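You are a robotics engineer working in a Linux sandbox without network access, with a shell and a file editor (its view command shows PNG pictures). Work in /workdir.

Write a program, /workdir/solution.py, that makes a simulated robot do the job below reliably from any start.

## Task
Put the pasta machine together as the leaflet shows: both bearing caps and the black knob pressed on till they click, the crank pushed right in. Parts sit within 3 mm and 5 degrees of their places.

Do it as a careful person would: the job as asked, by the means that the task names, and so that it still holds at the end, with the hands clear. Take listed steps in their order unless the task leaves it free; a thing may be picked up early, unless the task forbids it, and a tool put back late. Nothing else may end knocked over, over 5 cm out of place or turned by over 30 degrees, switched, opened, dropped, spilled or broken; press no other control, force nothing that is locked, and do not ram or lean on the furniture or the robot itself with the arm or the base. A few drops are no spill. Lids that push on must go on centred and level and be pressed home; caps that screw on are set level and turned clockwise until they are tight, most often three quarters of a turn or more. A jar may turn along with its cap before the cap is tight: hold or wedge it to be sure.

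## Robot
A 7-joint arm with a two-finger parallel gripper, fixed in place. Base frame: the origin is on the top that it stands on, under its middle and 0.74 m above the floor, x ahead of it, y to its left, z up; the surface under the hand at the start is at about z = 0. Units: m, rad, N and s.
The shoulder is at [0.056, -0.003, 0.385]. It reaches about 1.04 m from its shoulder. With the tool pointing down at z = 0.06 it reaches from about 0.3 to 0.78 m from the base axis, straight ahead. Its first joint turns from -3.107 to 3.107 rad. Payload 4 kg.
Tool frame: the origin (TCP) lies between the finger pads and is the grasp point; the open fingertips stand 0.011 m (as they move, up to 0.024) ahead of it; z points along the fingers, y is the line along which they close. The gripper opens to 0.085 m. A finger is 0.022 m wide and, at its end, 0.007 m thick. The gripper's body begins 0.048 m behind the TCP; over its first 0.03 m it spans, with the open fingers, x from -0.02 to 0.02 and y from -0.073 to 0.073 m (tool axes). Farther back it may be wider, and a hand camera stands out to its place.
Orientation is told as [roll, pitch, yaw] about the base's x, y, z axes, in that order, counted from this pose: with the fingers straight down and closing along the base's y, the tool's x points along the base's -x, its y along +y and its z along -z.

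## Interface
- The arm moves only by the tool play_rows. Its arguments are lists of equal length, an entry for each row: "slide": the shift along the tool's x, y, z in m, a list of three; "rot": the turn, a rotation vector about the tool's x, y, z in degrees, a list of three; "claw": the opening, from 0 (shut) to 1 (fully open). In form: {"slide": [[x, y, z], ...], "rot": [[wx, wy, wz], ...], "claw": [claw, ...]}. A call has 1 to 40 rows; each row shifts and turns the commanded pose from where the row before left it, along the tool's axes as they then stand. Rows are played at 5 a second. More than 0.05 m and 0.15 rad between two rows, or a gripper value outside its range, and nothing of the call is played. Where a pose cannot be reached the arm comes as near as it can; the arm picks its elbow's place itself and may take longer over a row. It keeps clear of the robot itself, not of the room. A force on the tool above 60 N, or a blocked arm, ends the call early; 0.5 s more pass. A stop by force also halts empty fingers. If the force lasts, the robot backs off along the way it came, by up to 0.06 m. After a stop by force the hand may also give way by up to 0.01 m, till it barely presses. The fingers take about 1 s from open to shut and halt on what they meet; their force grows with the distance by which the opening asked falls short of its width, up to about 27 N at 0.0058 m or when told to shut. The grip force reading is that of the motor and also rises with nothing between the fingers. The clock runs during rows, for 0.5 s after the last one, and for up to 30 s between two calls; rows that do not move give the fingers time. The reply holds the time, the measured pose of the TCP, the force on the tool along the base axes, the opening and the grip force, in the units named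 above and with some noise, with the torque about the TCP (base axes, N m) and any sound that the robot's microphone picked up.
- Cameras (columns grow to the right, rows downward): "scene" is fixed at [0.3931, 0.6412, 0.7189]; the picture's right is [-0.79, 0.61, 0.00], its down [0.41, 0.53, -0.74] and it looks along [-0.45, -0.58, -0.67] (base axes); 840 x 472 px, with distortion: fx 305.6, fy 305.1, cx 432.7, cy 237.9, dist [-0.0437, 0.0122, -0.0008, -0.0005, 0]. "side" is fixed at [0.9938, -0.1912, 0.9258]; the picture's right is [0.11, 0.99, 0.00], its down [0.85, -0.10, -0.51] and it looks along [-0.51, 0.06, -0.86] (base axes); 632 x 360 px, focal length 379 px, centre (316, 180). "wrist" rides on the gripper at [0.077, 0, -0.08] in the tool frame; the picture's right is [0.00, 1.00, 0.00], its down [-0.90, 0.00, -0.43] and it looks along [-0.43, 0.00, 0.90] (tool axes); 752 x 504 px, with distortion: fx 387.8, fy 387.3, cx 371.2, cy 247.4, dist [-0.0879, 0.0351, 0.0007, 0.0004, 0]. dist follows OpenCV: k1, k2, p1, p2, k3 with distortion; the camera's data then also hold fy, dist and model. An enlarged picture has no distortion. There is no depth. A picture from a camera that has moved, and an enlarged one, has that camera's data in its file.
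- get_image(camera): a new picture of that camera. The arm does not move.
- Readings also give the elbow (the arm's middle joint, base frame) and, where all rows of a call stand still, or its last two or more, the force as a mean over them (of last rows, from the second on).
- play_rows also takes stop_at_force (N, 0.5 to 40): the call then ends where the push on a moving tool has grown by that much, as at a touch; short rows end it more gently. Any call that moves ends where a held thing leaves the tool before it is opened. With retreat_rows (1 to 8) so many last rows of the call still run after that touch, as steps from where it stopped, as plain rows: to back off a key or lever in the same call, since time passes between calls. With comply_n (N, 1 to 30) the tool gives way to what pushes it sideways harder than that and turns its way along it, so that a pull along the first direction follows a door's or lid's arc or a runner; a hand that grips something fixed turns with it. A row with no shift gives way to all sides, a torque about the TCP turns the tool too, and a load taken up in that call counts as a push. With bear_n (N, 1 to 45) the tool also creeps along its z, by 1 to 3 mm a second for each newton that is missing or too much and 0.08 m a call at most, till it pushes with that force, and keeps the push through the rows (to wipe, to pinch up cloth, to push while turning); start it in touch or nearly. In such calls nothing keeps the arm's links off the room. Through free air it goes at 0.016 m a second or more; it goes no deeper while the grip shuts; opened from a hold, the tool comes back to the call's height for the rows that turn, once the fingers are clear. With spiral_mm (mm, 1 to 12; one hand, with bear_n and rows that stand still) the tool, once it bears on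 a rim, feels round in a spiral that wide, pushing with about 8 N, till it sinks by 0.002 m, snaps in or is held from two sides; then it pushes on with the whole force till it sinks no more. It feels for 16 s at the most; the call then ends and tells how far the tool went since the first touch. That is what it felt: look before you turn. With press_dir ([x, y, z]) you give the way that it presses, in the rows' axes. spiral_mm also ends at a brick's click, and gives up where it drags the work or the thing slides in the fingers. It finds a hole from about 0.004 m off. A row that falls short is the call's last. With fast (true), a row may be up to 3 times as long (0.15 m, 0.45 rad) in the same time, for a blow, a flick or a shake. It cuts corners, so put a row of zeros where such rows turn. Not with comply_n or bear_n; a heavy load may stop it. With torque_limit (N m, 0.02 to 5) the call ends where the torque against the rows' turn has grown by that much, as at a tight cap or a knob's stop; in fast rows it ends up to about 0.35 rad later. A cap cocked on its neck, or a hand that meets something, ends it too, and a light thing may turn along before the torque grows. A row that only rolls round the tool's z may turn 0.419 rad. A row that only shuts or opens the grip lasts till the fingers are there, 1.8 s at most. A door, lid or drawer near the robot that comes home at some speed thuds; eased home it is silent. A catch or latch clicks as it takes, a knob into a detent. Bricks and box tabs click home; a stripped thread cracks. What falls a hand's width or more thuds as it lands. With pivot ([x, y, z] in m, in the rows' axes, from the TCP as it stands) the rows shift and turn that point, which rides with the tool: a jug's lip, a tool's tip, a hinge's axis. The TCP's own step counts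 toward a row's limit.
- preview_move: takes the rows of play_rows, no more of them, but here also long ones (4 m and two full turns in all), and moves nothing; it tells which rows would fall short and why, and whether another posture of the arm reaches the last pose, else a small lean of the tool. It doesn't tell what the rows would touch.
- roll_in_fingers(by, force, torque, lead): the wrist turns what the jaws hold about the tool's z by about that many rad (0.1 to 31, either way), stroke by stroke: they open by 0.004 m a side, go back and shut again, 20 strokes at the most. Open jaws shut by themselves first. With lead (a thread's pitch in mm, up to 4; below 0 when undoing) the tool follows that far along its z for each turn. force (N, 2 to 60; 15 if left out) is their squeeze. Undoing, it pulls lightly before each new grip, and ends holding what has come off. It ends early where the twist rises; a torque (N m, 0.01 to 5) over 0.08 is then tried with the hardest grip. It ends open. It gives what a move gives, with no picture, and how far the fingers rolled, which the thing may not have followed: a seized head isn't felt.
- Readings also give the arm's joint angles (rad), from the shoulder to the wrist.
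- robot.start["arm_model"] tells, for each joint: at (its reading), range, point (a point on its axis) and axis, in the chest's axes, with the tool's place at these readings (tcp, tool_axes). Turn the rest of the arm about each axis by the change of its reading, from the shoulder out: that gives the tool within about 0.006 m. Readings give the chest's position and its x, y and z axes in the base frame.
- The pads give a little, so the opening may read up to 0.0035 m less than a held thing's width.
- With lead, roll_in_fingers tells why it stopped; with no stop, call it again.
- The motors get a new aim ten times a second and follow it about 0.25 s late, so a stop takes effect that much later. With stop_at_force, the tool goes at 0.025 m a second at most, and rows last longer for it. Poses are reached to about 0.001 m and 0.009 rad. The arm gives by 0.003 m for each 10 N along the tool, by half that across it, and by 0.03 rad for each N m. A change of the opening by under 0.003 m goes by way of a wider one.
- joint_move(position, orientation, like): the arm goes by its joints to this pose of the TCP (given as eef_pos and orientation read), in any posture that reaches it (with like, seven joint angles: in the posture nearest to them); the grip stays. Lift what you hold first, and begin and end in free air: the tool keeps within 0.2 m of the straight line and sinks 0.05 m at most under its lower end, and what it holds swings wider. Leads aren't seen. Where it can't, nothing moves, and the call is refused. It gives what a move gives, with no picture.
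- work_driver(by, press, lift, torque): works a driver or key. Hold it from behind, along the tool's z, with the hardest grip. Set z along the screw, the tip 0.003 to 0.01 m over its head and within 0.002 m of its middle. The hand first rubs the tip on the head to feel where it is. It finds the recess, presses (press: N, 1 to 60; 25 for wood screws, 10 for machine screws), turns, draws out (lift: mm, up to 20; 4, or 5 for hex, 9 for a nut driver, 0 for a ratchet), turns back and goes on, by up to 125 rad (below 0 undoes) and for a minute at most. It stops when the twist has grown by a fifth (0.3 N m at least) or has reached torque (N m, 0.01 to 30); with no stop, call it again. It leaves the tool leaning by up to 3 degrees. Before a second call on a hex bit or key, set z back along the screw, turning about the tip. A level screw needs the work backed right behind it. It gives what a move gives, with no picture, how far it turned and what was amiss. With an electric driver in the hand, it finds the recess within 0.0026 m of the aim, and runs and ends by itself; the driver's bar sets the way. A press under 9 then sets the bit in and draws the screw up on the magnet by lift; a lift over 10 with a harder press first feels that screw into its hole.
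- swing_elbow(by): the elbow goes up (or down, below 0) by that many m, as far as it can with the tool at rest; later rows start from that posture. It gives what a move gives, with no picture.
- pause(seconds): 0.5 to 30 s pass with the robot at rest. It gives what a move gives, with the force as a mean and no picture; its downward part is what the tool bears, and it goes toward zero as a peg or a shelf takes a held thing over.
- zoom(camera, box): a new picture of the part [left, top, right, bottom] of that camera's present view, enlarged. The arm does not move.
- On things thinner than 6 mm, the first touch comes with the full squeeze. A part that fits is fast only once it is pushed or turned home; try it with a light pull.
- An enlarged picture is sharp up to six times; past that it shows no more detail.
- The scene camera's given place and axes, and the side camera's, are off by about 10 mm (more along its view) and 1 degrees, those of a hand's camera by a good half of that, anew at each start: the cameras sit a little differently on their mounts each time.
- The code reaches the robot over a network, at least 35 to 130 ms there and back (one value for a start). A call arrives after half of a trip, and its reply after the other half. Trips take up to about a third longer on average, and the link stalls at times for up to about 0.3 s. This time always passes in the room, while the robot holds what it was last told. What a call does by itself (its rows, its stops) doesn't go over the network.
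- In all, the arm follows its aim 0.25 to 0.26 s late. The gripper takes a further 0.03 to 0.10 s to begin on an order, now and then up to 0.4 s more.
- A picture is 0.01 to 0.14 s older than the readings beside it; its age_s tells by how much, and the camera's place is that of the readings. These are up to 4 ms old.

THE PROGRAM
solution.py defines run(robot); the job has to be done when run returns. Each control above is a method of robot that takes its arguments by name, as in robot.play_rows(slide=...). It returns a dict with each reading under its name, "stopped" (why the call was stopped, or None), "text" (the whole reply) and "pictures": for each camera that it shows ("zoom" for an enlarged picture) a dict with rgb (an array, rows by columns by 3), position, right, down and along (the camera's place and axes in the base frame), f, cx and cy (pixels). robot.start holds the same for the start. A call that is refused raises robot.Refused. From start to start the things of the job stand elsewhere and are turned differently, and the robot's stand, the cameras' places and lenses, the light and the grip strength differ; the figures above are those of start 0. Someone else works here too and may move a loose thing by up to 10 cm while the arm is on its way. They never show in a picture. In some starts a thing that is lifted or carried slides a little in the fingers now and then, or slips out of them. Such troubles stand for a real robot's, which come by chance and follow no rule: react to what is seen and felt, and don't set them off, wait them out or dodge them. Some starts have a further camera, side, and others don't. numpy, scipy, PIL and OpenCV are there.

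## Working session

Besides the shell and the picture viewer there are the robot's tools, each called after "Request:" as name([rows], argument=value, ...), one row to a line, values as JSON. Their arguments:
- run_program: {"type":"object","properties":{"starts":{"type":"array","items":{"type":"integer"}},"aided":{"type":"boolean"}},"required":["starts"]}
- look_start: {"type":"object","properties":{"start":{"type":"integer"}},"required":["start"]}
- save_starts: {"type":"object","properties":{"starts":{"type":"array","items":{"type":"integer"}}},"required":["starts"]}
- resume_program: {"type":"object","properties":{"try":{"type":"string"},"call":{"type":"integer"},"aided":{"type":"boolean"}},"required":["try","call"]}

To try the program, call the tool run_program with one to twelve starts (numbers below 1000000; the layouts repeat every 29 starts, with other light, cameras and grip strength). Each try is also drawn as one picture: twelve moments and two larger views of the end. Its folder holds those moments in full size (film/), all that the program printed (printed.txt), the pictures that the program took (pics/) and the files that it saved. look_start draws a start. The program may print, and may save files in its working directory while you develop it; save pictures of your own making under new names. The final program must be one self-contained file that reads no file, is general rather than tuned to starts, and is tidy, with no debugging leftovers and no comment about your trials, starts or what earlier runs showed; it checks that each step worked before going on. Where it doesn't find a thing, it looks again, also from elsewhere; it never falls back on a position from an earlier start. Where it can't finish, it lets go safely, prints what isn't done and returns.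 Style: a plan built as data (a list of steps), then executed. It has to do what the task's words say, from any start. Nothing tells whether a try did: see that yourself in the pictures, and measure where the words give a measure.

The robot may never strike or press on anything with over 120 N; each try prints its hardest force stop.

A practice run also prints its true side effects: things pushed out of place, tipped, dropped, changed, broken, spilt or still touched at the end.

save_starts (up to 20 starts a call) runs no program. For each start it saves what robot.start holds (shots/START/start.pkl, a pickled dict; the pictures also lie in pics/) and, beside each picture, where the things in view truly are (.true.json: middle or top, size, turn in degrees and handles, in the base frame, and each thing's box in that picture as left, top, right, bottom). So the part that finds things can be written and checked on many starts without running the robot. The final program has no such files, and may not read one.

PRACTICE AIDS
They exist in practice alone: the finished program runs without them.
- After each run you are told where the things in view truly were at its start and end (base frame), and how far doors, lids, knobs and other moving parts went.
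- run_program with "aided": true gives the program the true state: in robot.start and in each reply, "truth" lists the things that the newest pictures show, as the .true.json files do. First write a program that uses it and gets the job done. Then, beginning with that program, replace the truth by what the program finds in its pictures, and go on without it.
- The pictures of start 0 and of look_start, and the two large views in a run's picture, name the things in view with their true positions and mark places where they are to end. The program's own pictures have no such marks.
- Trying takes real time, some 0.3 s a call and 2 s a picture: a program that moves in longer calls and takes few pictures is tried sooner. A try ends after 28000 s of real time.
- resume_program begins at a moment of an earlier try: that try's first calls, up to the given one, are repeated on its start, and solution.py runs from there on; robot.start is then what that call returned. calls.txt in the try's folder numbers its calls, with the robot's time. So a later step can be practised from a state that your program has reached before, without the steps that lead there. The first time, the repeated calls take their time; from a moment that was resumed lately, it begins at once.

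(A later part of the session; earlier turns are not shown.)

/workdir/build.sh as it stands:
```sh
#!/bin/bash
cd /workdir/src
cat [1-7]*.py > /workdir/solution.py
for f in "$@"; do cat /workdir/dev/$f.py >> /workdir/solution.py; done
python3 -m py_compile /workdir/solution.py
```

```bash
cd /workdir && cat src/70_job.py
```

```text
# ---------------------------------------------------------------- taking stock

# Each view is a target in the frame's axes, a heading away from the robot, a tilt and a distance.
OVERVIEWS = [((-200, 0, 0), 0, 25, 560), ((180, 0, 0), 0, 10, 560)]
FAR_VIEWS = [((0, -15, 60), 35, 15, 420), ((0, -15, 60), -20, 0, 290), ((0, -15, 60), -75, 10, 330)]
NEAR_VIEWS = [((0, -40, 50), -70, -20, 170), ((-90, 0, 100), -120, 0, 150), ((90, -10, 100), -120, 0, 150),
              ((90, -10, 100), 70, 10, 140), ((-90, 0, 100), 70, 10, 140), ((0, -40, 50), 120, -20, 180)]
SEARCH_VIEWS = [((x, y, 0), 0, 20, 380) for x, y in ((250, 90), (220, -130), (0, -140), (-250, -120), (-250, 90), (0, 120))]


class Stocktaker:
    """Looks over the table and tells the bench what is where."""

    def __init__(self, hand):
        self.hand, self.bench = hand, hand.bench
        self.tint, self.measured = None, False

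    def views(self, views):
        """Pictures from these views, or from poses like them; views that cannot be had are left out."""
        pictures = []
        for target, heading, tilt, distance in views:
            target = carry(self.bench.frame, np.array(target) * MM)
            poses = [view_of(target, bearing(target - SHOULDER) + heading, tilt + lean, distance + more)
                     for lean in (0, -15, 15, -25) for more in (0, 25, 50, 100, -50)]
            if any(reachable(T) and self.bench.hand_room(T, 85) > 15 for T in poses):
                pictures.append(self.hand.look_from(poses))
        return pictures

    def find_frame(self):
        """Makes sure from high above that the frame is where it was, or else finds it."""
        bench, pictures = self.bench, []
        for heading in (0, -25, 25):
            target = carry(pose(SHOULDER * [1, 1, 0]) @ turn(Z, heading), np.array([0.38, 0, 0]))
            pictures.append(self.hand.look_from([view_of(target, heading, 25, 680)]))
            if self.tint is None:
                self.tint = table_tint(pictures[0])
            if bench.frame is not None:
                found, support = refine(pictures, FRAME, bench.frame, bench.things(FRAME), bench.frame, ON_TABLE)
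                note('frame check', support, apart(found, bench.frame))
                if support > 0.6:
                    if apart(found, bench.frame)[0] > 2.5 or apart(found, bench.frame)[1] > 1:
                        bench.frame, self.measured = found, False
                    return pictures
            found = Survey(pictures, self.tint, [(STAND, np.eye(4))]).find(FRAME)
            if found is not None:
                bench.frame, self.measured = found, False
                return pictures
        raise Trouble('the frame was not found')

    def measure_frame(self, pictures, earlier=()):
        """Sets the frame's pose and the camera's mount from these pictures, and corrects earlier ones by it."""
        bench, hand = self.bench, self.hand
        frame, mount, support = calibrate(pictures, FRAME, bench.frame, bench.things(FRAME), hand.mount)
        note('frame', len(pictures), frame, to_vector(mount), support)
        if support < 0.45:
            raise Trouble('the views of the frame do not agree')
        bench.frame, hand.mount = frame, mount
        for picture in earlier:
            picture.pose = picture.stated @ mount

    def find_parts(self, pictures):
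        """Tells whether all parts that are not fitted were found."""
        bench = self.bench
        survey = Survey(pictures, self.tint, bench.things(LEAFLET, *bench.loose))
        leaflet = survey.find(LEAFLET)
        bench.leaflet = bench.leaflet if leaflet is None else leaflet
        wanted = [kind for kind in PLAINEST_FIRST for step in PLAN if step.kind is kind and step not in bench.fitted]
        found = [(kind, survey.find(kind.shape, kind.rests, 180 if 180 in kind.twins else 360)) for kind in wanted]
        bench.loose = [Part(kind, T) for kind, T in found if T is not None]
        note('stock', *bench.loose)
        return bench.leaflet is not None and len(bench.loose) == len(wanted)

    def take_stock(self):
        pictures, far = [*self.find_frame(), *self.views(OVERVIEWS)], []
        if not self.measured:
            far = self.views(FAR_VIEWS)
            self.measure_frame(far, pictures)
        if not self.find_parts(pictures + far):
            self.find_parts(pictures + far + self.views(SEARCH_VIEWS))
        if not self.measured:
            self.measure_frame(far + self.views(NEAR_VIEWS))
            self.measured = True


# ---------------------------------------------------------------- carrying out the plan

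ATTEMPTS = 6
NUDGES = [(0, 0, 0), (0, 0, 0), (0, 0.8, 0), (0, -0.8, 0), (0.8, 0, 0.8), (-0.8, 0, -0.8)]


def grips_on(part):
    """All the ways to hold a part as it lies: how poor each is, and the tool's pose in the part's axes."""
    kind = part.kind
    for side, tilt, offset in itertools.product(kind.sides, range(-60, 65, 5), kind.offsets):
        grip = shift(*kind.hold) @ side @ shift(x=offset) @ TOOL_DOWN @ turn(Y, tilt)
        slants = np.array([np.radians(tilt), np.arccos(np.clip(-(part.pose @ grip)[Z, Z], -1, 1))])
        if np.abs(slants).max() < 1.1:
            past = np.min((kind.depth - 11 * np.abs(np.sin(slants))) / np.cos(slants))
            grip = grip @ shift(z=past - finger_reach(kind.width))
            if within_reach(part.pose @ grip):
                yield abs(tilt - kind.tilt) / 10 + abs(offset) / 10 + strain(part.pose @ grip), grip


class Job:
    def __init__(self, robot):
        self.bench = Bench()
        self.hand = Hand(robot, self.bench)
        self.stocktaker = Stocktaker(self.hand)

    # -------- picking up and setting down

    def seats(self, step):
        """The poses in which the step's part may be let go, in the frame's axes, each with its rank."""
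        return [(rank, step.seat @ lean @ turn(Z, twin)) for rank, lean in enumerate(step.leans) for twin in step.kind.twins]

    def choose_grip(self, part, goals, way, slack):
        """The grip that suits both taking the part and putting it at one of the goals; and that goal, or None."""
        bench, width = self.bench, part.kind.width
        back = pose(bench.frame[:3, :3] @ way * 30 * MM)
        options = [(cost + rank + strain(bench.frame @ goal @ grip), grip, goal)
                   for cost, grip in grips_on(part) for rank, goal in goals
                   if within_reach(bench.frame @ goal @ grip) and reachable(back @ bench.frame @ goal @ grip)]
        least, best = np.inf, None
        for cost, grip, goal in sorted(options, key=lambda option: option[0]):
            if cost < least:
                here = bench.hand_room(part.pose @ grip, width + 12, part)
                there = bench.hand_room(bench.frame @ goal @ grip, width + slack, part)
                cost += max(0, 6 - here) + max(0, 7 - there) / 2
                if here > 0 and there > -3 and cost < least:
                    least, best = cost, (grip, goal)
        note('grip', least, best and bench.hand_room(part.pose @ best[0], width + 12, part), best and bench.hand_room(bench.frame @ best[1] @ best[0], width + slack, part), best and best[0], best and joints_for(part.pose @ best[0]), best and joints_for(bench.frame @ best[1] @ best[0]))
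        return best

    def look_at(self, part, picture):
        """Brings the pose of a loose part up to date."""
        shape, others = part.kind.shape, self.bench.things(part)
        middle = pose(carry(part.pose, shape.corners.mean(0)))
        found = refine([picture], shape, part.pose, others, middle, ON_TABLE)[0]
        backing = Match(picture, shape, found, others, 4).backing(found)
        note('look', Part(part.kind, found), picture, backing, to_vector(inv(middle) @ found @ inv(part.pose) @ middle))
        if backing < 0.42 or norm(carry(found, shape.corners.mean(0)) - middle[:3, 3]) > 8 * MM:
            raise Trouble('it is not where it was')
        part.pose = found

    def pick(self, part, grip, lift):
        hand, kind = self.hand, part.kind
        over = pose(UP * (kind.depth + 20) * MM)
        self.look_at(part, hand.look_from(aside @ raised(pose(UP * 0.10) @ part.pose @ grip, 0) for aside in SIDESTEPS))
        hand.fingers(min(85, kind.width + 14))
        hand.travel(over @ part.pose @ grip)
        hand.settle(over @ part.pose @ grip, 1.0)
        self.look_at(part, hand.photo())
        if not hand.feel(part.pose @ grip, 4, 6):
            hand.settle(part.pose @ grip, 0.8, 2)
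        elif apart(hand.tool, part.pose @ grip)[0] > 2.5:
            raise Trouble('the fingers met something on the way down')
        hand.fingers(0)
        note('closed', hand.gap, hand.reply['grasp_force'], hand.reply['contact_force'], to_vector(inv(part.pose @ grip) @ hand.tool))
        if abs(hand.gap - kind.width + 1.5) > 4:
            hand.fingers(min(85, kind.width + 14))
            raise Trouble('the fingers did not close on it')
        self.bench.loose.remove(part)
        hand.held, hand.in_hand = part, inv(hand.tool) @ part.pose
        hand.shift_by(UP * lift, 6)
        hand.look_at_held()

    def set_down(self, place):
        hand, part = self.hand, self.hand.held
        hand.travel(pose(UP * 18 * MM) @ place @ inv(hand.in_hand))
        hand.look_at_held()
        hand.settle(pose(UP * 10 * MM) @ place @ inv(hand.in_hand), 1.0)
        hand.feel(pose(UP * -3 * MM) @ place @ inv(hand.in_hand), 1.5, 5)
        part.pose = place
        self.bench.loose.append(part)
        hand.let_go(12)

    def move_aside(self, step, part):
        """Stands a part that cannot be fitted from where it lies in a free place from which it can."""
        bench, kind = self.bench, part.kind
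        spots = [shift(x, y) @ turn(Z, yaw) @ kind.rests[0]
                 for x in range(-240, 250, 80) for y in range(-160, 170, 80) for yaw in range(0, 360, 45)]
        for spot in sorted(spots, key=lambda T: norm((bench.frame @ T - part.pose)[:3, 3])):
            points = carry(bench.frame @ spot, kind.shape.skin)
            if carry(spot, kind.shape.skin)[:, Y].min() > -0.2 and bench.clearance(points + UP * 0.02, part) > 20:
                choice = self.choose_grip(part, [(0, spot)], UP, 12)
                if choice and self.choose_grip(Part(kind, bench.frame @ spot), self.seats(step), step.way, step.slack):
                    self.pick(part, choice[0], 18)
                    return self.set_down(bench.frame @ spot)
        raise Trouble('there is no way to hold it')

    # -------- putting in

    def follow_frame(self, pictures, others):
        """Checks that the frame is still there, and follows it if it has been shifted a little."""
        bench = self.bench
        found, support = confirm(pictures, FRAME, bench.frame, others, bench.frame, STANDING_STILL, ON_TABLE)
        note('local', to_vector(inv(bench.frame) @ found), support)
        distance, angle = apart(found, bench.frame)
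        if support < 0.5:
            self.stocktaker.measured = False
            raise Trouble('the frame is not where it was')
        if distance > 1 or angle > 0.5:
            bench.frame = found

    def put_in(self, step, seat):
        """Brings the held part through the step's gates to its seat, by sight and by touch."""
        hand, bench = self.hand, self.bench

        def tool_for(distance, nudge=(0, 0, 0)):
            return bench.frame @ shift(*(np.multiply(step.way, distance) + nudge)) @ seat @ inv(hand.in_hand)

        def distance():
            return (inv(bench.frame) @ hand.tool @ hand.in_hand - seat)[:3, 3] @ step.way / MM

        def enters(gate, nudge):
            hand.feel(tool_for(gate + 4), 4, 7)
            hand.look_at_held()
            hand.settle(tool_for(gate + 2, nudge))
            before = hand.in_hand
            hand.feel(tool_for(gate - 4, nudge), 1.2, 7)
            hand.look_at_held()
            note('entered', gate, to_vector(inv(bench.frame @ seat) @ hand.tool @ hand.in_hand), hand.reply['text'])
            return apart(before, hand.in_hand)[1] < 1.5 and distance() < max(gate - 2.5, 2.5)

        def sinks():
            if distance() > 5:
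                hand.feel(tool_for(3), 4, 7)
            for pace, force in ((1, 7), (0.6, 4), (0.6, 8)):
                hand.feel(tool_for(-2.5), pace, force)
                hand.look_at_held()
                note('down', to_vector(inv(bench.frame @ seat) @ hand.tool @ hand.in_hand), hand.reply['text'])
                if distance() < 2.8 or hand.clicked:
                    return True
            return distance() < 5

        hand.travel(tool_for(step.gates[0] + 14))
        picture = hand.look_at_held()
        self.follow_frame([picture], [*bench.things(FRAME), (step.kind.shape, hand.tool @ hand.in_hand)])
        try:
            if not all(any(enters(gate, nudge) for nudge in NUDGES) for gate in step.gates) or not sinks():
                raise Trouble('it does not go in')
        except Trouble:
            hand.play(straight(hand.aim, tool_for(step.gates[0] + 14), 4))
            raise
        bench.fitted.append(step)
        hand.let_go(step.slack)

    def fit(self, step, part):
        choice = self.choose_grip(part, self.seats(step), step.way, step.slack)
        if not choice:
            self.move_aside(step, part)
            choice = self.choose_grip(part, self.seats(step), step.way, step.slack)
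        grip, seat = choice
        on_table = carry(part.pose, part.kind.shape.skin)[:, Z].min() < 9 * MM
        self.pick(part, grip, step.kind.lift if on_table else step.gates[0] + 14)
        self.hand.clicked = False
        self.put_in(step, seat)

    # -------- pushing home and checking

    def press(self, step, force):
        """Presses on the middle of a fitted part with the fingertips."""
        hand, seat, (gap, height) = self.hand, self.bench.frame @ step.seat, step.press
        poses = [(abs(tilt) / 5, seat @ shift(z=height) @ side @ TOOL_DOWN @ turn(Y, tilt) @ shift(z=-finger_reach(gap)))
                 for side in step.kind.sides for tilt in range(-20, 25, 5)]
        poses = [(cost + strain(T) + apart(T, hand.aim)[1] / 60, T) for cost, T in poses
                 if within_reach(T) and self.bench.hand_room(T, gap, step) > 1]
        if not poses:
            raise Trouble('there is no room to press on it')
        top = min(poses, key=lambda option: option[0])[1]
        over = pose(UP * 12 * MM) @ top
        if apart(hand.aim, over)[0] > 25 or apart(hand.aim, over)[1] > 12:
            hand.travel(pose(UP * 25 * MM) @ top)
        hand.fingers(gap)
        hand.settle(over, 1, 1)
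        hand.feel(pose(UP * -0.6 * force * MM) @ top, 1, force)
        note('press', to_vector(inv(top) @ hand.tool), hand.reply['contact_force'], hand.reply['text'])
        hand.go(straight(hand.aim, over, 8))

    def push_crank_in(self, step):
        """Takes the hanging crank at its bend, which sets its arm upright, lifts it level and pushes it right in."""
        hand, bench = self.hand, self.bench
        part = self.inspect(step)
        seat = bench.frame @ step.seat
        hanging = part.pose @ turn(X, -np.degrees(to_vector(inv(seat) @ part.pose)[3]))
        grips = [shift(52, 18, 0) @ turn(X, -90) @ turn(Z, heading) @ turn(Y, tilt) @ shift(z=-finger_reach(10))
                 for heading in (0, 180) for tilt in (0, -10, 10, -20, 20)]
        grips = [T for T in grips if within_reach(hanging @ T) and bench.hand_room(seat @ T, 40, step) > 3]
        if not grips:
            raise Trouble('there is no room to push it')
        grip = min(grips, key=lambda T: strain(hanging @ T))
        hand.travel(pose(UP * 0.05) @ hanging @ grip)
        hand.fingers(40)
        hand.feel(hanging @ grip, 4, 6)
        hand.settle(hanging @ grip)
        hand.fingers(0)
        note('regrip', hand.gap, hand.reply['contact_force'], inv(bench.frame) @ hanging)
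        if abs(hand.gap - CRANK.width) < 4:
            level = seat @ inv(hanging) @ hand.tool
            hand.settle(pose(seat[:3, X] * (inv(seat) @ hanging)[X, 3]) @ level, 0.5, 2)
            hand.feel(pose(seat[:3, X] * -6 * MM) @ level, 0.7, 8)
            note('pushed', to_vector(inv(seat) @ hand.tool @ inv(level) @ seat), hand.reply['contact_force'], hand.reply['text'])
        hand.fingers(18)
        hand.shift_by(-20 * hand.aim[:3, Z], 7)

    def inspect(self, step):
        """The part at the step's place, as seen from above and from the front."""
        hand, bench, shape = self.hand, self.bench, step.kind.shape
        middle = carry(bench.frame @ step.seat, shape.corners.mean(0))
        pictures = []
        for headings, tilts in (((0, 180), (10, 0, 20)), ((-90, -65, -115), (-20, -10))):
            views = [(rank / 4, view_of(middle, bearing(bench.frame[:3, X]) + heading, tilt, distance))
                     for rank, (distance, tilt) in enumerate(itertools.product((180, 220, 260), tilts)) for heading in headings]
            views.sort(key=lambda view: view[0] + np.abs(joints_for(view[1]) - joints_for(hand.aim)).max() / 4)
            pictures.append(hand.look_from(T for _, T in views))
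        self.follow_frame(pictures, bench.things(FRAME))
        seat = bench.frame @ step.seat
        found, support = confirm(pictures, shape, seat, bench.things(step), seat, SITTING, ASKEW)
        note('seated', Part(step.kind, found), *pictures, support, to_vector(inv(seat) @ found))
        if support < 0.55:
            if step in bench.fitted and not hand.clicked:
                bench.fitted.remove(step)
            raise Trouble('it is not to be seen at its place')
        return Part(step.kind, found)

    def sits(self, step):
        offset = to_vector(inv(self.inspect(step).pose) @ self.bench.frame @ step.seat)
        if step.kind.spin is not None:
            offset[3 + step.kind.spin] = 0
        return norm(offset[:3]) < 2.5 * MM and np.degrees(norm(offset[3:])) < 4.2

    def drive_home(self, step):
        if step.kind is CRANK:
            self.push_crank_in(step)
        for _ in range(2):
            if step.clicks and not self.hand.clicked:
                self.press(step, 40)
        if step.clicks and not self.hand.clicked:
            raise Trouble('no click was heard')
        if self.sits(step):
            return
        if step.press:
            self.press(step, 8)
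            if self.sits(step):
                return
        if step.kind is not CRANK and not self.hand.clicked:
            self.bench.fitted.remove(step)
        raise Trouble('it does not sit in its place')

    # -------- the steps

    def free_hand(self):
        """Puts back whatever the hand holds, rises clear of the table and unwinds the wrist a little."""
        hand = self.hand
        if hand.held:
            self.set_down(hand.held.pose)
        beside = hand.way_out(hand.aim)[0]
        top = raised(beside, 0.42)
        unwound = top @ turn(Z, 10 * hand.reply['joint angles'][-1])
        hand.swing(straight(hand.aim, beside, 8) + straight(beside, top) + straight(top, unwound))

    def do(self, step):
        bench = self.bench
        if step not in bench.fitted:
            parts = [part for part in bench.loose if part.kind is step.kind]
            if len(parts) < sum(other.kind is step.kind and other not in bench.fitted for other in PLAN):
                with contextlib.suppress(Trouble):
                    parts = [self.inspect(step)]
                    bench.loose += parts
            if not parts:
                raise Trouble('it was not found')
            self.fit(step, min(parts, key=lambda part: norm(part.pose[:3, 3])))
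        self.drive_home(step)

    def carry_out(self, step):
        """Tries the step, taking stock anew after any trouble. Gives the trouble that remained, if any."""
        trouble = None
        for _ in range(ATTEMPTS):
            try:
                if trouble or not self.stocktaker.measured:
                    self.free_hand()
                    self.stocktaker.take_stock()
                self.do(step)
                return None
            except Trouble as error:
                note('TROUBLE', str(error), self.hand.reply['text'])
                trouble = error
                if isinstance(error, Slip):
                    self.hand.held = None
        return trouble


def run(robot):
    job = Job(robot)
    for index, step in enumerate(PLAN):
        note('STEP', step.title)
        trouble = job.carry_out(step)
        if trouble:
            print(f'Not done: {step.title} ({trouble}).')
            for later in PLAN[index + 1:]:
                print(f'Not done: {later.title}.')
            break
    else:
        print('The pasta machine is put together.')
    with contextlib.suppress(Trouble):
        job.free_hand()
```

```bash
cd /workdir && cat dev/dbg.py; cat tmp/off.py; cat tmp/ed.py; cat tmp/sh.py
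```

```text
import pickle, os, time, traceback
np.set_printoptions(precision=2, suppress=True, linewidth=200)
LOG=open('log.txt','w'); COUNT=[0]; JOB=[None]; CALLS=[0]
def fmt(w):
    if isinstance(w,np.ndarray) and w.shape==(4,4): return '<%s %s>'%(w[:3,3]*1e3,Rotation.from_matrix(w[:3,:3]).as_euler('xyz',degrees=True))
    if isinstance(w,np.ndarray) and w.shape==(6,) and np.abs(w[:3]).max()<0.2: return '[%s %s]'%(w[:3]*1e3,np.degrees(w[3:]))
    if isinstance(w,(float,np.floating)): return '%.2f'%w
    if isinstance(w,tuple): return '('+' '.join(fmt(x) for x in w)+')'
    if isinstance(w,Part): return w.kind.name+fmt(w.pose)
    if isinstance(w,str) and 'eef_pos' in w: return ' | '.join(l for l in w.split('\n') if l.split(':')[0] not in ('time_s','eef_pos','orientation','contact_force','torque','finger_gap','grasp_force','joint angles','elbow','chest position','chest axes','mean force') and not l.startswith('joints allow')).replace('the force on the tool changed by as much as was asked; the commanded pose now lies on the row\'s line, as far along as the tool got','TOUCH')[:400]
    return str(w)
def note(*words):
    job=JOB[0]; out=[]
    if words[0]=='STEP': checkpoint(job,[s.title for s in PLAN].index(words[1]))
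    if words[0]=='TROUBLE': print('%d TROUBLE'%CALLS[0],STEPNAME[0],'-',words[1]); checkpoint(job,'c%d'%CALLS[0])
    if words[0]=='STEP': STEPNAME[0]=words[1][:14]
    for w in words:
        if isinstance(w,Picture):
            im=(255*(w.rgb[:,:,::-1]/255.)**0.7).astype(np.uint8).copy()
            im[w.free==0]//=2
            for p in words:
                if isinstance(p,Part):
                    with contextlib.suppress(Trouble):
                        pts,_,_=outline_in(w,p.kind.shape,p.pose,[(s,T) for s,T in job.bench.things() if s is not p.kind.shape],0.002)
                        for q in w.project(pts): cv2.circle(im,tuple((q*16).astype(int)),11,(0,255,0),-1,cv2.LINE_AA,4)
            COUNT[0]+=1; cv2.putText(im,'%d %s'%(COUNT[0],words[0]),(5,20),0,0.6,(0,255,255),2)
            cv2.imwrite('o%03d.jpg'%COUNT[0],im,[cv2.IMWRITE_JPEG_QUALITY,88]); out.append('#%d'%COUNT[0])
        else: out.append(fmt(w))
    if words[0] in ('closed','down'): out.append(str(np.array(job.hand.reply['joint angles'])))
    print('%4d %.0fs'%(CALLS[0],job.hand.reply['time_s'] if job else 0),*out,file=LOG,flush=True)
STEPNAME=['']
class Spy:
    def __init__(s,robot): s.robot=robot; s.start=robot.start; s.Refused=robot.Refused; s.pics=[]
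    def __getattr__(s,name):
        f=getattr(s.robot,name)
        def g(**k):
            r=f(**k); CALLS[0]+=1
            if r.get('stopped') and 'as was asked' not in r['stopped']: note('STOPPED',r['text'],np.array(r['eef_pos']),np.array(r['joint angles']))
            elif 'heard' in r['text']: note('HEARD',[l for l in r['text'].split('\n') if 'heard' in l])
            if name=='get_image' and JOB[0]:
                h=JOB[0].hand; d=dict(r['pictures'][k['camera']]); d['rgb']=cv2.imencode('.jpg',d['rgb'],[cv2.IMWRITE_JPEG_QUALITY,95])[1]
                s.pics.append(dict(call=CALLS[0],data=d,tool=h.tool,gap=h.gap,truth=r.get('truth'),mount=h.mount,state=state(JOB[0])))
            return r
        return g
KINDS={k.name:k for k in PLAINEST_FIRST}
def from_truth(t):
    c=np.array(t['centre']); yaw=t['yaw']; base=pose([c[0],c[1],0])
    if t['name']=='pasta machine frame': return base@turn(Z,yaw)@shift(8.8,20)
    if t['name']=='leaflet': return base@turn(Z,yaw)@shift(0,-96.5)
    if t['name']=='crank': return base@turn(Z,yaw)@shift(-62.8,-36.4)@CRANK.rests[0]
    if t['name']=='steel roller': return base@turn(Z,yaw+90)@ROLLER.rests[0]
    return base@turn(Z,yaw)
def state(job):
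    b,h,s=job.bench,job.hand,job.stocktaker
    return dict(mount=h.mount,frame=b.frame,leaflet=b.leaflet,loose=[(p.kind.name,p.pose) for p in b.loose],fitted=[PLAN.index(x) for x in b.fitted],aim=h.aim,claw=h.claw,held=h.held and (h.held.kind.name,h.held.pose),in_hand=h.in_hand,tint=s.tint,measured=s.measured,clicked=h.clicked)
def restore(job,d):
    b,h,s=job.bench,job.hand,job.stocktaker
    h.mount,b.frame,b.leaflet=d['mount'],d['frame'],d['leaflet']; b.loose=[Part(KINDS[n],T) for n,T in d['loose']]; b.fitted=[PLAN[i] for i in d['fitted']]
    h.aim,h.claw,h.in_hand,h.clicked=d['aim'],d['claw'],d['in_hand'],d['clicked']; h.held=d['held'] and Part(KINDS[d['held'][0]],d['held'][1]); s.tint,s.measured=d['tint'],d['measured']
def checkpoint(job,tag):
    pickle.dump(state(job),open('state_%s.pkl'%tag,'wb'))
_init=Job.__init__
def _job_init(job,robot): _init(job,robot); JOB[0]=job
Job.__init__=_job_init
_run=run
def run(robot):
    spy=Spy(robot)
    try: _run(spy)
    except Exception: traceback.print_exc(); print(traceback.format_exc()[-600:],file=LOG,flush=True)
    finally: pickle.dump(spy.pics,open('pics.pkl','wb'))
import sys,glob,pickle,os; sys.path.insert(0,'/workdir'); sys.path.insert(0,'/workdir/tmp'); os.chdir('/workdir/tmp')
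exec(compile(''.join(open(f).read() for f in sorted(glob.glob('/workdir/src/[1-7]*.py')))+open('/workdir/dev/dbg.py').read(),'/workdir/solution.py','exec'))
def folder(run): return '/workdir/runs/%s_start%s'%(run.split('_')[0],run.split('_')[1].replace('start',''))
def load(run):
    d=folder(run); return pickle.load(open(d+'/pics.pkl','rb'))
def pic(e,mount=None):
    d=dict(e['data']); d['rgb']=cv2.imdecode(d['rgb'],1)
    return Picture(d,e['tool'],e['gap'],e['mount'] if mount is None else mount)
def draw(p,things,others=(),text=''):
    im=(255*(p.rgb[:,:,::-1]/255.)**0.7).astype(np.uint8).copy()
    for shape,T in things:
        with contextlib.suppress(Trouble):
            pts,_,_=outline_in(p,shape,T,others,0.002)
            for q in p.project(pts): cv2.circle(im,tuple((q*16).astype(int)),11,(0,255,0),-1,cv2.LINE_AA,4)
    cv2.putText(im,text,(5,20),0,0.6,(0,255,255),2); return im
def sheet(ims,name='a',cols=2,size=(752,504)):
    ims=[cv2.resize(i,size,interpolation=cv2.INTER_AREA) for i in ims]
    while len(ims)%cols: ims.append(ims[0]*0)
    cv2.imwrite('/workdir/tmp/%s.png'%name,np.vstack([np.hstack(ims[i:i+cols]) for i in range(0,len(ims),cols)]))
class Fake: pass
def offline(st):
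    r=Fake(); r.start=pickle.load(open('/workdir/shots/0/start.pkl','rb')); job=Job(r); restore(job,st); return job
import ast,os
os.chdir('/workdir')
def put(path,name,new,cls=None):
    s=open(path).read(); body=ast.parse(s).body
    if cls: body=[n for n in body if getattr(n,'name','')==cls][0].body
    fn=[n for n in body if getattr(n,'name','')==name][0]
    L=s.split('\n'); L[fn.lineno-1-len(getattr(fn,'decorator_list',[])):fn.end_lineno]=new.strip('\n').split('\n') if new else []
    open(path,'w').write('\n'.join(L))
def sub(path,a,b,count=1):
    s=open(path).read(); assert a in s,a; open(path,'w').write(s.replace(a,b) if count==0 else s.replace(a,b,count))
S,V,A,F,P,J=['src/%s.py'%n for n in ('20_shapes','30_vision','40_arm','50_find','60_plan','70_job')]
import sys,glob,cv2,numpy as np
d='/workdir/runs/%s_start%s'%(sys.argv[1].split('_')[0],sys.argv[1].split('_')[1].replace('start',''))
ims=[cv2.imread('%s/o%03d.jpg'%(d,int(a))) for a in sys.argv[2:]]
ims=[cv2.resize(i,(752,504)) for i in ims]
while len(ims)%2: ims.append(ims[0]*0)
cv2.imwrite('/workdir/tmp/a.png',np.vstack([np.hstack(ims[i:i+2]) for i in range(0,len(ims),2)]))
```

```bash
cd /workdir && ./build.sh dbg
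```

```text
(no output)
```

Request:
run_program(starts=[58,59,60,61,62,63,66,67], aided=false)

```text
start 58: the program ran to its end; ended at 742 s after 371 calls; force stops 0; side effects: none; picture: runs/022_start58/film.png
truly, at the start (base frame, m): crumb tray middle [0.391, 0.101, 0.01], turned 142.0 degrees; scraper middle [0.745, -0.231, 0.012], turned 124.0 degrees; steel roller middle [0.66, -0.338, 0.02], turned 40.0 degrees; scraper middle [0.703, -0.27, 0.012], turned 138.0 degrees; steel roller middle [0.615, -0.376, 0.02], turned 40.0 degrees; hopper middle [0.582, -0.459, 0.023], turned 129.0 degrees; hopper lid middle [0.325, 0.04, 0.017], turned 143.0 degrees; noodle attachment middle [0.223, 0.017, 0.026], turned 130.0 degrees; crank middle [0.187, -0.269, 0.009], turned 138.0 degrees; bearing cap middle [0.545, -0.098, 0.021], turned -151.0 degrees; bearing cap middle [0.571, -0.031, 0.021], turned -151.0 degrees; gap knob middle [0.623, -0.089, 0.01], turned -47.0 degrees
truly, at the end (base frame, m): crumb tray middle [0.435, -0.181, 0.02], turned 135.0 degrees; scraper middle [0.444, -0.17, 0.078], turned 135.0 degrees; steel roller middle [0.444, -0.171, 0.095], turned -135.0 degrees; scraper middle [0.425, -0.19, 0.078], turned 135.0 degrees; steel roller middle [0.425, -0.19, 0.095], turned 45.0 degrees; hopper middle [0.582, -0.459, 0.023], turned 129.0 degrees; hopper lid middle [0.325, 0.04, 0.017], turned 143.0 degrees; noodle attachment middle [0.223, 0.017, 0.026], turned 130.0 degrees; crank middle [0.187, -0.269, 0.009], turned 138.0 degrees; bearing cap middle [0.531, -0.159, 0.031], turned 177.0 degrees; bearing cap middle [0.494, -0.24, 0.122], turned 135.0 degrees; gap knob middle [0.623, -0.089, 0.01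], turned -47.0 degrees; pasta machine frame middle [0.455, -0.172, 0.058], turned 135.0 degrees
224 TROUBLE left bearing c - it slipped out of the fingers
273 TROUBLE right bearing  - it is not where it was
286 TROUBLE right bearing  - it is not where it was
311 TROUBLE right bearing  - it was not found
334 TROUBLE right bearing  - it was not found
345 TROUBLE right bearing  - it is not where it was
370 TROUBLE right bearing  - it was not found
Not done: right bearing cap on till it clicks (it was not found).
Not done: hopper onto the pins of the caps.
Not done: lid onto the hopper.
Not done: noodle attachment onto the front pins.
Not done: crank right into its socket.
Not done: knob on till it clicks.

start 59: the program ran to its end; ended at 509 s after 181 calls; force stops 0; side effects: none; picture: runs/022_start59/film.png
truly, at the start (base frame, m): crumb tray middle [0.405, 0.116, 0.01], turned 133.0 degrees; scraper middle [0.76, -0.251, 0.012], turned 130.0 degrees; steel roller middle [0.678, -0.342, 0.02], turned 45.0 degrees; scraper middle [0.727, -0.302, 0.012], turned 129.0 degrees; steel roller middle [0.635, -0.384, 0.02], turned 45.0 degrees; hopper middle [0.559, -0.495, 0.023], turned 150.0 degrees; hopper lid middle [0.296, 0.062, 0.017], turned 133.0 degrees; noodle attachment middle [0.19, 0.026, 0.026], turned 129.0 degrees; crank middle [0.158, -0.159, 0.009], turned 129.0 degrees; bearing cap middle [0.579, -0.044, 0.021], turned -148.0 degrees; bearing cap middle [0.502, -0.039, 0.021], turned -140.0 degrees; gap knob middle [0.612, -0.154, 0.01], turned -25.0 degrees; pasta machine frame middle [0.455, -0.172, 0.058], turned 135.0 degrees; roller rest middle [0.657, -0.363, 0.007], turned 135.0 degrees
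truly, at the end (base frame, m): crumb tray middle [0.479, -0.125, 0.022], turned 96.0 degrees; scraper middle [0.76, -0.251, 0.012], turned 130.0 degrees; steel roller middle [0.678, -0.342, 0.02], turned 45.0 degrees; scraper middle [0.727, -0.302, 0.012], turned 129.0 degrees; steel roller middle [0.635, -0.384, 0.02], turned 45.0 degrees; hopper middle [0.559, -0.495, 0.023], turned 150.0 degrees; hopper lid middle [0.296, 0.062, 0.017], turned 133.0 degrees; noodle attachment middle [0.19, 0.026, 0.026], turned 129.0 degrees; crank middle [0.158, -0.159, 0.009], turned 129.0 degrees; bearing cap middle [0.579, -0.044, 0.021], turned -148.0 degrees; bearing cap middle [0.503, -0.038, 0.021], turned -137.0 degrees; gap knob middle [0.612, -0.154, 0.01], turned -25.0 degrees; pasta machine frame middle [0.455, -0.172, 0.058], turned 135.0 degrees
55 TROUBLE crumb tray bet - it slipped out of the fingers
80 TROUBLE crumb tray bet - it was not found
105 TROUBLE crumb tray bet - there is no way to hold it
130 TROUBLE crumb tray bet - it was not found
155 TROUBLE crumb tray bet - it was not found
180 TROUBLE crumb tray bet - there is no way to hold it
Not done: crumb tray between the rails (there is no way to hold it).
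Not done: rear scraper into its slots.
Not done: front scraper into its slots.
Not done: rear roller into its slots.
Not done: front roller into its slots.
Not done: left bearing cap on till it clicks.
Not done: right bearing cap on till it clicks.
Not done: hopper onto the pins of the caps.
Not done: lid onto the hopper.
Not done: noodle attachment onto the front pins.
Not done: crank right into its socket.
Not done: knob on till it clicks.

start 60: the program did not end by itself; ended at 76 s after 28 calls; force stops 0; side effects: none; picture: runs/022_start60/film.png
truly, at the start (base frame, m): crumb tray middle [0.358, 0.158, 0.01], turned 138.0 degrees; scraper middle [0.754, -0.272, 0.012], turned 131.0 degrees; steel roller middle [0.689, -0.342, 0.02], turned 42.0 degrees; scraper middle [0.716, -0.288, 0.012], turned 135.0 degrees; steel roller middle [0.644, -0.382, 0.02], turned 42.0 degrees; hopper middle [0.537, -0.459, 0.023], turned 148.0 degrees; hopper lid middle [0.292, 0.069, 0.017], turned 135.0 degrees; noodle attachment middle [0.23, 0.018, 0.026], turned 139.0 degrees; crank middle [0.182, -0.157, 0.009], turned 139.0 degrees; bearing cap middle [0.617, -0.086, 0.021], turned -163.0 degrees; bearing cap middle [0.515, -0.006, 0.021], turned -113.0 degrees; gap knob middle [0.637, -0.185, 0.01], turned -69.0 degrees; pasta machine frame middle [0.455, -0.172, 0.058], turned 135.0 degrees
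truly, at the end (base frame, m): crumb tray middle [0.358, 0.158, 0.01], turned 138.0 degrees; scraper middle [0.754, -0.272, 0.012], turned 131.0 degrees; steel roller middle [0.689, -0.342, 0.02], turned 42.0 degrees; scraper middle [0.716, -0.288, 0.012], turned 135.0 degrees; steel roller middle [0.644, -0.382, 0.02], turned 42.0 degrees; hopper middle [0.537, -0.459, 0.023], turned 148.0 degrees; hopper lid middle [0.292, 0.069, 0.017], turned 135.0 degrees; noodle attachment middle [0.23, 0.018, 0.026], turned 139.0 degrees; crank middle [0.182, -0.157, 0.009], turned 139.0 degrees; bearing cap middle [0.617, -0.086, 0.021], turned -163.0 degrees; bearing cap middle [0.515, -0.006, 0.021], turned -113.0 degrees; gap knob middle [0.637, -0.185, 0.01], turned -69.0 degrees; pasta machine frame middle [0.455, -0.172, 0.058], turned 135.0 degrees; leaflet middle [0.313, -0.515, 0.133], turned 143.0 degrees; roller rest middle [0.667, -0.362, 0.007], turned 132.0 degrees

start 61: the program ran to its end; ended at 845 s after 530 calls; force stops 0; side effects: none; picture: runs/022_start61/film.png
truly, at the start (base frame, m): crumb tray middle [0.342, 0.151, 0.01], turned 125.0 degrees; scraper middle [0.781, -0.273, 0.012], turned 149.0 degrees; steel roller middle [0.666, -0.322, 0.02], turned 48.0 degrees; scraper middle [0.718, -0.297, 0.012], turned 134.0 degrees; steel roller middle [0.625, -0.366, 0.02], turned 48.0 degrees; hopper middle [0.599, -0.474, 0.023], turned 128.0 degrees; hopper lid middle [0.331, 0.029, 0.017], turned 131.0 degrees; noodle attachment middle [0.238, 0.003, 0.026], turned 133.0 degrees; crank middle [0.137, -0.2, 0.009], turned 144.0 degrees; bearing cap middle [0.554, -0.072, 0.021], turned -129.0 degrees; bearing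 cap middle [0.438, 0.029, 0.021], turned -147.0 degrees; gap knob middle [0.645, -0.112, 0.01], turned -47.0 degrees; pasta machine frame middle [0.455, -0.172, 0.058], turned 135.0 degrees
truly, at the end (base frame, m): crumb tray middle [0.436, -0.181, 0.02], turned -45.0 degrees; scraper middle [0.445, -0.171, 0.078], turned -45.0 degrees; steel roller middle [0.444, -0.171, 0.095], turned -135.0 degrees; scraper middle [0.426, -0.19, 0.078], turned 135.0 degrees; steel roller middle [0.425, -0.189, 0.095], turned 45.0 degrees; hopper middle [0.435, -0.18, 0.137], turned 135.0 degrees; hopper lid middle [0.435, -0.18, 0.169], turned -45.0 degrees; noodle attachment middle [0.486, -0.13, 0.066], turned 135.0 degrees; crank middle [0.329, -0.056, 0.056], turned 135.0 degrees; bearing cap middle [0.376, -0.121, 0.122], turned 136.0 degrees; bearing cap middle [0.494, -0.239, 0.123], turned 135.0 degrees; gap knob middle [0.523, -0.269, 0.105], turned -68.0 degrees; pasta machine frame middle [0.455, -0.172, 0.058], turned 135.0 degrees; roller rest middle [0.646, -0.344, 0.007], turned 138.0 degrees
132 TROUBLE front scraper  - it slipped out of the fingers
The pasta machine is put together.

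start 62: the program ran to its end; ended at 718 s after 413 calls; force stops 0; side effects: none; picture: runs/022_start62/film.png
truly, at the start (base frame, m): crumb tray middle [0.377, 0.093, 0.01], turned 136.0 degrees; scraper middle [0.78, -0.253, 0.012], turned 137.0 degrees; steel roller middle [0.658, -0.342, 0.02], turned 43.0 degrees; scraper middle [0.73, -0.277, 0.012], turned 134.0 degrees; steel roller middle [0.614, -0.383, 0.02], turned 43.0 degrees; hopper middle [0.584, -0.46, 0.023], turned 134.0 degrees; hopper lid middle [0.326, 0.016, 0.017], turned 133.0 degrees; noodle attachment middle [0.25, -0.024, 0.026], turned 134.0 degrees; crank middle [0.198, -0.252, 0.009], turned 135.0 degrees; bearing cap middle [0.565, -0.051, 0.021], turned -137.0 degrees; bearing cap middle [0.466, -0.011, 0.021], turned -145.0 degrees; gap knob middle [0.616, -0.089, 0.01], turned -25.0 degrees; pasta machine frame middle [0.455, -0.173, 0.058], turned 135.0 degrees
truly, at the end (base frame, m): crumb tray middle [0.436, -0.181, 0.02], turned 135.0 degrees; scraper middle [0.445, -0.171, 0.078], turned -45.0 degrees; steel roller middle [0.445, -0.172, 0.095], turned -135.0 degrees; scraper middle [0.425, -0.19, 0.078], turned 135.0 degrees; steel roller middle [0.424, -0.189, 0.095], turned 45.0 degrees; hopper middle [0.435, -0.181, 0.136], turned 135.0 degrees; hopper lid middle [0.327, 0.015, 0.017], turned 132.0 degrees; noodle attachment middle [0.25, -0.024, 0.026], turned 134.0 degrees; crank middle [0.198, -0.252, 0.009], turned 135.0 degrees; bearing cap middle [0.375, -0.121, 0.122], turned 134.0 degrees; bearing cap middle [0.494, -0.24, 0.122], turned 135.0 degrees; gap knob middle [0.616, -0.089, 0.01], turned -25.0 degrees
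129 TROUBLE front scraper  - it slipped out of the fingers
328 TROUBLE hopper onto th - it slipped out of the fingers
387 TROUBLE lid onto the h - the arm fell short
400 TROUBLE lid onto the h - the arm fell short
402 TROUBLE lid onto the h - the arm fell short
406 TROUBLE lid onto the h - the arm fell short
410 TROUBLE lid onto the h - the arm fell short
412 TROUBLE lid onto the h - the arm fell short
Not done: lid onto the hopper (the arm fell short).
Not done: noodle attachment onto the front pins.
Not done: crank right into its socket.
Not done: knob on till it clicks.

start 63: the program ran to its end; ended at 1001 s after 679 calls; force stops 0; side effects: none; picture: runs/022_start63/film.png
truly, at the start (base frame, m): crumb tray middle [0.372, 0.121, 0.01], turned 130.0 degrees; scraper middle [0.767, -0.26, 0.012], turned 142.0 degrees; steel roller middle [0.656, -0.342, 0.02], turned 55.0 degrees; scraper middle [0.715, -0.307, 0.012], turned 140.0 degrees; steel roller middle [0.622, -0.391, 0.02], turned 55.0 degrees; hopper middle [0.483, -0.378, 0.023], turned 134.0 degrees; hopper lid middle [0.313, 0.043, 0.017], turned 133.0 degrees; noodle attachment middle [0.242, 0.008, 0.026], turned 135.0 degrees; crank middle [0.182, -0.107, 0.009], turned 114.0 degrees; bearing cap middle [0.588, -0.085, 0.021], turned -135.0 degrees; bearing cap middle [0.473, 0.033, 0.021], turned -142.0 degrees; gap knob middle [0.682, -0.157, 0.01], turned -70.0 degrees; leaflet middle [0.34, -0.481, 0.133], turned 134.0 degrees; pasta machine frame middle [0.455, -0.172, 0.058], turned 135.0 degrees; roller rest middle [0.639, -0.366, 0.007], turned 145.0 degrees
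truly, at the end (base frame, m): crumb tray middle [0.435, -0.18, 0.02], turned 135.0 degrees; scraper middle [0.425, -0.19, 0.078], turned -45.0 degrees; steel roller middle [0.445, -0.171, 0.095], turned -135.0 degrees; scraper middle [0.445, -0.171, 0.078], turned -45.0 degrees; steel roller middle [0.425, -0.19, 0.095], turned 45.0 degrees; hopper middle [0.434, -0.18, 0.136], turned 135.0 degrees; hopper lid middle [0.434, -0.18, 0.169], turned 135.0 degrees; noodle attachment middle [0.485, -0.129, 0.066], turned 135.0 degrees; crank middle [0.329, -0.054, 0.056], turned 135.0 degrees; bearing cap middle [0.376, -0.121, 0.122], turned 135.0 degrees; bearing cap middle [0.494, -0.24, 0.122], turned 135.0 degrees; gap knob middle [0.523, -0.269, 0.105], turned -92.0 degrees; pasta machine frame middle [0.456, -0.172, 0.058], turned 135.0 degrees; roller rest middle [0.639, -0.367, 0.007], turned 145.0 degrees
94 TROUBLE rear scraper i - it is not where it was
449 TROUBLE crank right in - there is no room for the hand
494 TROUBLE crank right in - it does not go in
571 TROUBLE crank right in - it does not go in
The pasta machine is put together.

start 66: the program ran to its end; ended at 519 s after 185 calls; force stops 0; side effects: none; picture: runs/022_start66/film.png
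truly, at the start (base frame, m): crumb tray middle [0.396, 0.096, 0.01], turned 127.0 degrees; scraper middle [0.756, -0.234, 0.012], turned 147.0 degrees; steel roller middle [0.646, -0.327, 0.02], turned 60.0 degrees; scraper middle [0.712, -0.282, 0.012], turned 138.0 degrees; steel roller middle [0.616, -0.378, 0.02], turned 60.0 degrees; hopper middle [0.534, -0.47, 0.023], turned 125.0 degrees; hopper lid middle [0.329, 0.032, 0.017], turned 131.0 degrees; noodle attachment middle [0.231, -0.012, 0.026], turned 138.0 degrees; crank middle [0.194, -0.111, 0.009], turned 130.0 degrees; bearing cap middle [0.54, -0.082, 0.021], turned -116.0 degrees; bearing cap middle [0.513, -0.001, 0.021], turned -142.0 degrees; gap knob middle [0.617, -0.134, 0.01], turned -43.0 degrees; leaflet middle [0.26, -0.454, 0.133], turned 131.0 degrees; pasta machine frame middle [0.455, -0.173, 0.058], turned 135.0 degrees
truly, at the end (base frame, m): crumb tray middle [0.485, -0.13, 0.031], turned -96.0 degrees; scraper middle [0.756, -0.234, 0.012], turned 147.0 degrees; steel roller middle [0.646, -0.327, 0.02], turned 60.0 degrees; scraper middle [0.712, -0.282, 0.012], turned 138.0 degrees; steel roller middle [0.616, -0.378, 0.02], turned 60.0 degrees; hopper middle [0.534, -0.47, 0.023], turned 125.0 degrees; hopper lid middle [0.329, 0.032, 0.017], turned 131.0 degrees; noodle attachment middle [0.231, -0.012, 0.026], turned 138.0 degrees; crank middle [0.194, -0.111, 0.009], turned 130.0 degrees; bearing cap middle [0.546, -0.079, 0.021], turned -124.0 degrees; bearing cap middle [0.513, -0.001, 0.021], turned -142.0 degrees; gap knob middle [0.617, -0.134, 0.01], turned -43.0 degrees; pasta machine frame middle [0.455, -0.173, 0.058], turned 135.0 degrees
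51 TROUBLE crumb tray bet - it slipped out of the fingers
84 TROUBLE crumb tray bet - it slipped out of the fingers
109 TROUBLE crumb tray bet - it was not found
134 TROUBLE crumb tray bet - it was not found
159 TROUBLE crumb tray bet - it was not found
184 TROUBLE crumb tray bet - it was not found
Not done: crumb tray between the rails (it was not found).
Not done: rear scraper into its slots.
Not done: front scraper into its slots.
Not done: rear roller into its slots.
Not done: front roller into its slots.
Not done: left bearing cap on till it clicks.
Not done: right bearing cap on till it clicks.
Not done: hopper onto the pins of the caps.
Not done: lid onto the hopper.
Not done: noodle attachment onto the front pins.
Not done: crank right into its socket.
Not done: knob on till it clicks.

start 67: the program ran to its end; ended at 878 s after 608 calls; force stops 0; side effects: none; picture: runs/022_start67/film.png
truly, at the start (base frame, m): crumb tray middle [0.346, 0.157, 0.01], turned 137.0 degrees; scraper middle [0.743, -0.241, 0.012], turned 142.0 degrees; steel roller middle [0.671, -0.344, 0.02], turned 54.0 degrees; scraper middle [0.709, -0.283, 0.012], turned 134.0 degrees; steel roller middle [0.635, -0.393, 0.02], turned 54.0 degrees; hopper middle [0.488, -0.418, 0.023], turned 121.0 degrees; hopper lid middle [0.327, 0.044, 0.017], turned 139.0 degrees; noodle attachment middle [0.235, -0.014, 0.026], turned 145.0 degrees; crank middle [0.138, -0.163, 0.009], turned 129.0 degrees; bearing cap middle [0.578, -0.088, 0.021], turned -132.0 degrees; bearing cap middle [0.505, 0.027, 0.021], turned -120.0 degrees; gap knob middle [0.655, -0.147, 0.01], turned -53.0 degrees; leaflet middle [0.406, -0.595, 0.133], turned 129.0 degrees;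 pasta machine frame middle [0.455, -0.172, 0.058], turned 135.0 degrees; roller rest middle [0.653, -0.368, 0.007], turned 144.0 degrees
truly, at the end (base frame, m): crumb tray middle [0.436, -0.18, 0.02], turned 135.0 degrees; scraper middle [0.445, -0.17, 0.078], turned 135.0 degrees; steel roller middle [0.444, -0.171, 0.095], turned -135.0 degrees; scraper middle [0.425, -0.19, 0.078], turned 135.0 degrees; steel roller middle [0.425, -0.19, 0.095], turned 45.0 degrees; hopper middle [0.435, -0.181, 0.136], turned 135.0 degrees; hopper lid middle [0.434, -0.181, 0.169], turned -45.0 degrees; noodle attachment middle [0.485, -0.129, 0.066], turned 135.0 degrees; crank middle [0.33, -0.055, 0.056], turned 135.0 degrees; bearing cap middle [0.376, -0.121, 0.122], turned 134.0 degrees; bearing cap middle [0.494, -0.24, 0.122], turned 135.0 degrees; gap knob middle [0.523, -0.269, 0.105], turned -74.0 degrees; pasta machine frame middle [0.455, -0.172, 0.058], turned 135.0 degrees; roller rest middle [0.652, -0.369, 0.007], turned 143.0 degrees
151 TROUBLE front scraper  - it does not go in
The pasta machine is put together.
```

```bash
cd /workdir; ls runs/022_start60; cat runs/022_start60/log.txt | cut -c1-300; cat runs/022_start60/printed.txt; tail -5 runs/022_start60/calls.txt | cut -c1-300
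```

```text
calls.txt
film
film.png
log.txt
pics
printed.txt
solution.py
state_0.pkl
   0 0s STEP crumb tray between the rails
   1 3s elbow -0.09 [-0.07  0.52 -0.72  1.25  0.34  1.49  2.12]
   2 5s raised [ 0.27  0.43 -0.11  1.26  0.05  1.45  2.35] [[-0.06  0.36 -0.6 ] [ 0.   -0.11  0.02]] out of reach, approached as far as the arm can: row 1
   2 5s travel 0.00 33 [0. 0. 0.] 8 [0. 0. 0.] 8
   4 13s find red 1.72 <[ 425.31 -181.47    0.  ] [  0.     0.   135.38]>
   4 13s travel 0.00 16 [0. 0. 0.] 8 [0. 0. 0.] 8
   6 20s travel 0.00 12 [0. 0. 0.] 8 [0. 0. 0.] 8
   8 24s travel 0.00 9 [0. 0. 0.] 8 [0. 0. 0.] 8
  10 27s travel 0.00 13 [0. 0. 0.] 8 [0. 0. 0.] 8
  11 31s elbow 0.08 [-0.06  0.58  0.61  1.73 -0.39  0.95  0.05]
  12 32s raised [-0.13  0.56  0.5   1.73 -0.32  0.94 -0.01] [[0.16 1.   0.47] [ 0.   -0.   -0.17]] out of reach, approached as far as the arm can: row 1
  13 32s travel 0.00 13 [0. 0. 0.] 8 [0. 0. 0.] 8
  14 36s elbow 0.11 [ 0.28  0.48  0.91  1.85 -0.26  0.93 -1.03]
  15 38s raised [ 0.06  0.41  0.57  1.84 -0.06  0.9  -1.23] [[-1.34 -1.66 -0.65] [-0.04 -0.03  0.23]] out of reach, approached as far as the arm can: row 1
  16 38s frame 3 <[ 435.22 -179.93    0.02] [ -0.    -0.   135.34]> [[-2.71 -2.16 -1.31] [ 0.75  0.18 -0.13]] 0.79
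  16 38s find pale 1.89 <[ 372.16 -439.66    0.  ] [  0.     0.   143.22]>
  16 38s find green 1.78 <[357.51 155.29   0.  ] [  0.     0.   138.43]>
  16 38s find orange 1.70 <[291.81  68.06   0.  ] [  0.     0.   135.17]>
  16 38s find red 1.40 None
  16 38s find pale 1.69 <[ 538.79 -459.41    0.  ] [  0.     0.   148.01]>
  16 38s find pale 1.81 <[ 645.4  -381.99   20.2 ] [  0.     0.   132.28]>
  16 38s find pale 1.80 <[ 690.2  -341.92   20.2 ] [  0.    0.  132.2]>
  16 38s find pale 1.69 <[ 717.59 -286.08    0.  ] [  0.     0.   135.18]>
  16 38s find pale 1.65 <[ 755.09 -270.13    0.  ] [  0.     0.   131.35]>
  16 38s find black 1.82 <[ 636.95 -184.19    0.  ] [  0.     0.   135.09]>
  16 38s find black 1.68 <[616.61 -85.38   0.  ] [ 0.    0.   16.58]>
  16 38s find black 1.58 <[514.24  -5.24   0.  ] [ 0.    0.   68.66]>
  16 38s find pale 1.85 <[ 253.22 -171.74    5.1 ] [ -2.4   -4.8  139.34]>
  16 38s stock crumb tray<[357.51 155.29   0.  ] [  0.     0.   138.43]> hopper lid<[291.81  68.06   0.  ] [  0.     0.   135.17]> hopper<[ 538.79 -459.41    0.  ] [  0.     0.   148.01]> steel roller<[ 645.4  -381.99   20.2 ] [  0.     0.   132.28]> steel roller<[ 690.2  -341.92   20.2 ] [  0.    0
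  16 38s travel 0.00 17 [0. 0. 0.] 8 [0. 0. 0.] 8
  18 57s travel 0.00 10 [0. 0. 0.] 8 [0. 0. 0.] 8
  20 61s travel 0.00 10 [0. 0. 0.] 8 [0. 0. 0.] 8
  22 65s travel 0.00 11 [0. 0. 0.] 8 [0. 0. 0.] 8
  24 68s travel 0.00 10 [0. 0. 0.] 8 [0. 0. 0.] 8
  26 72s travel 0.00 11 [0. 0. 0.] 8 [0. 0. 0.] 8
24 68.5 s get_image
25 72.0 s play_rows
26 72.1 s get_image
27 75.8 s play_rows
28 75.9 s get_image
```

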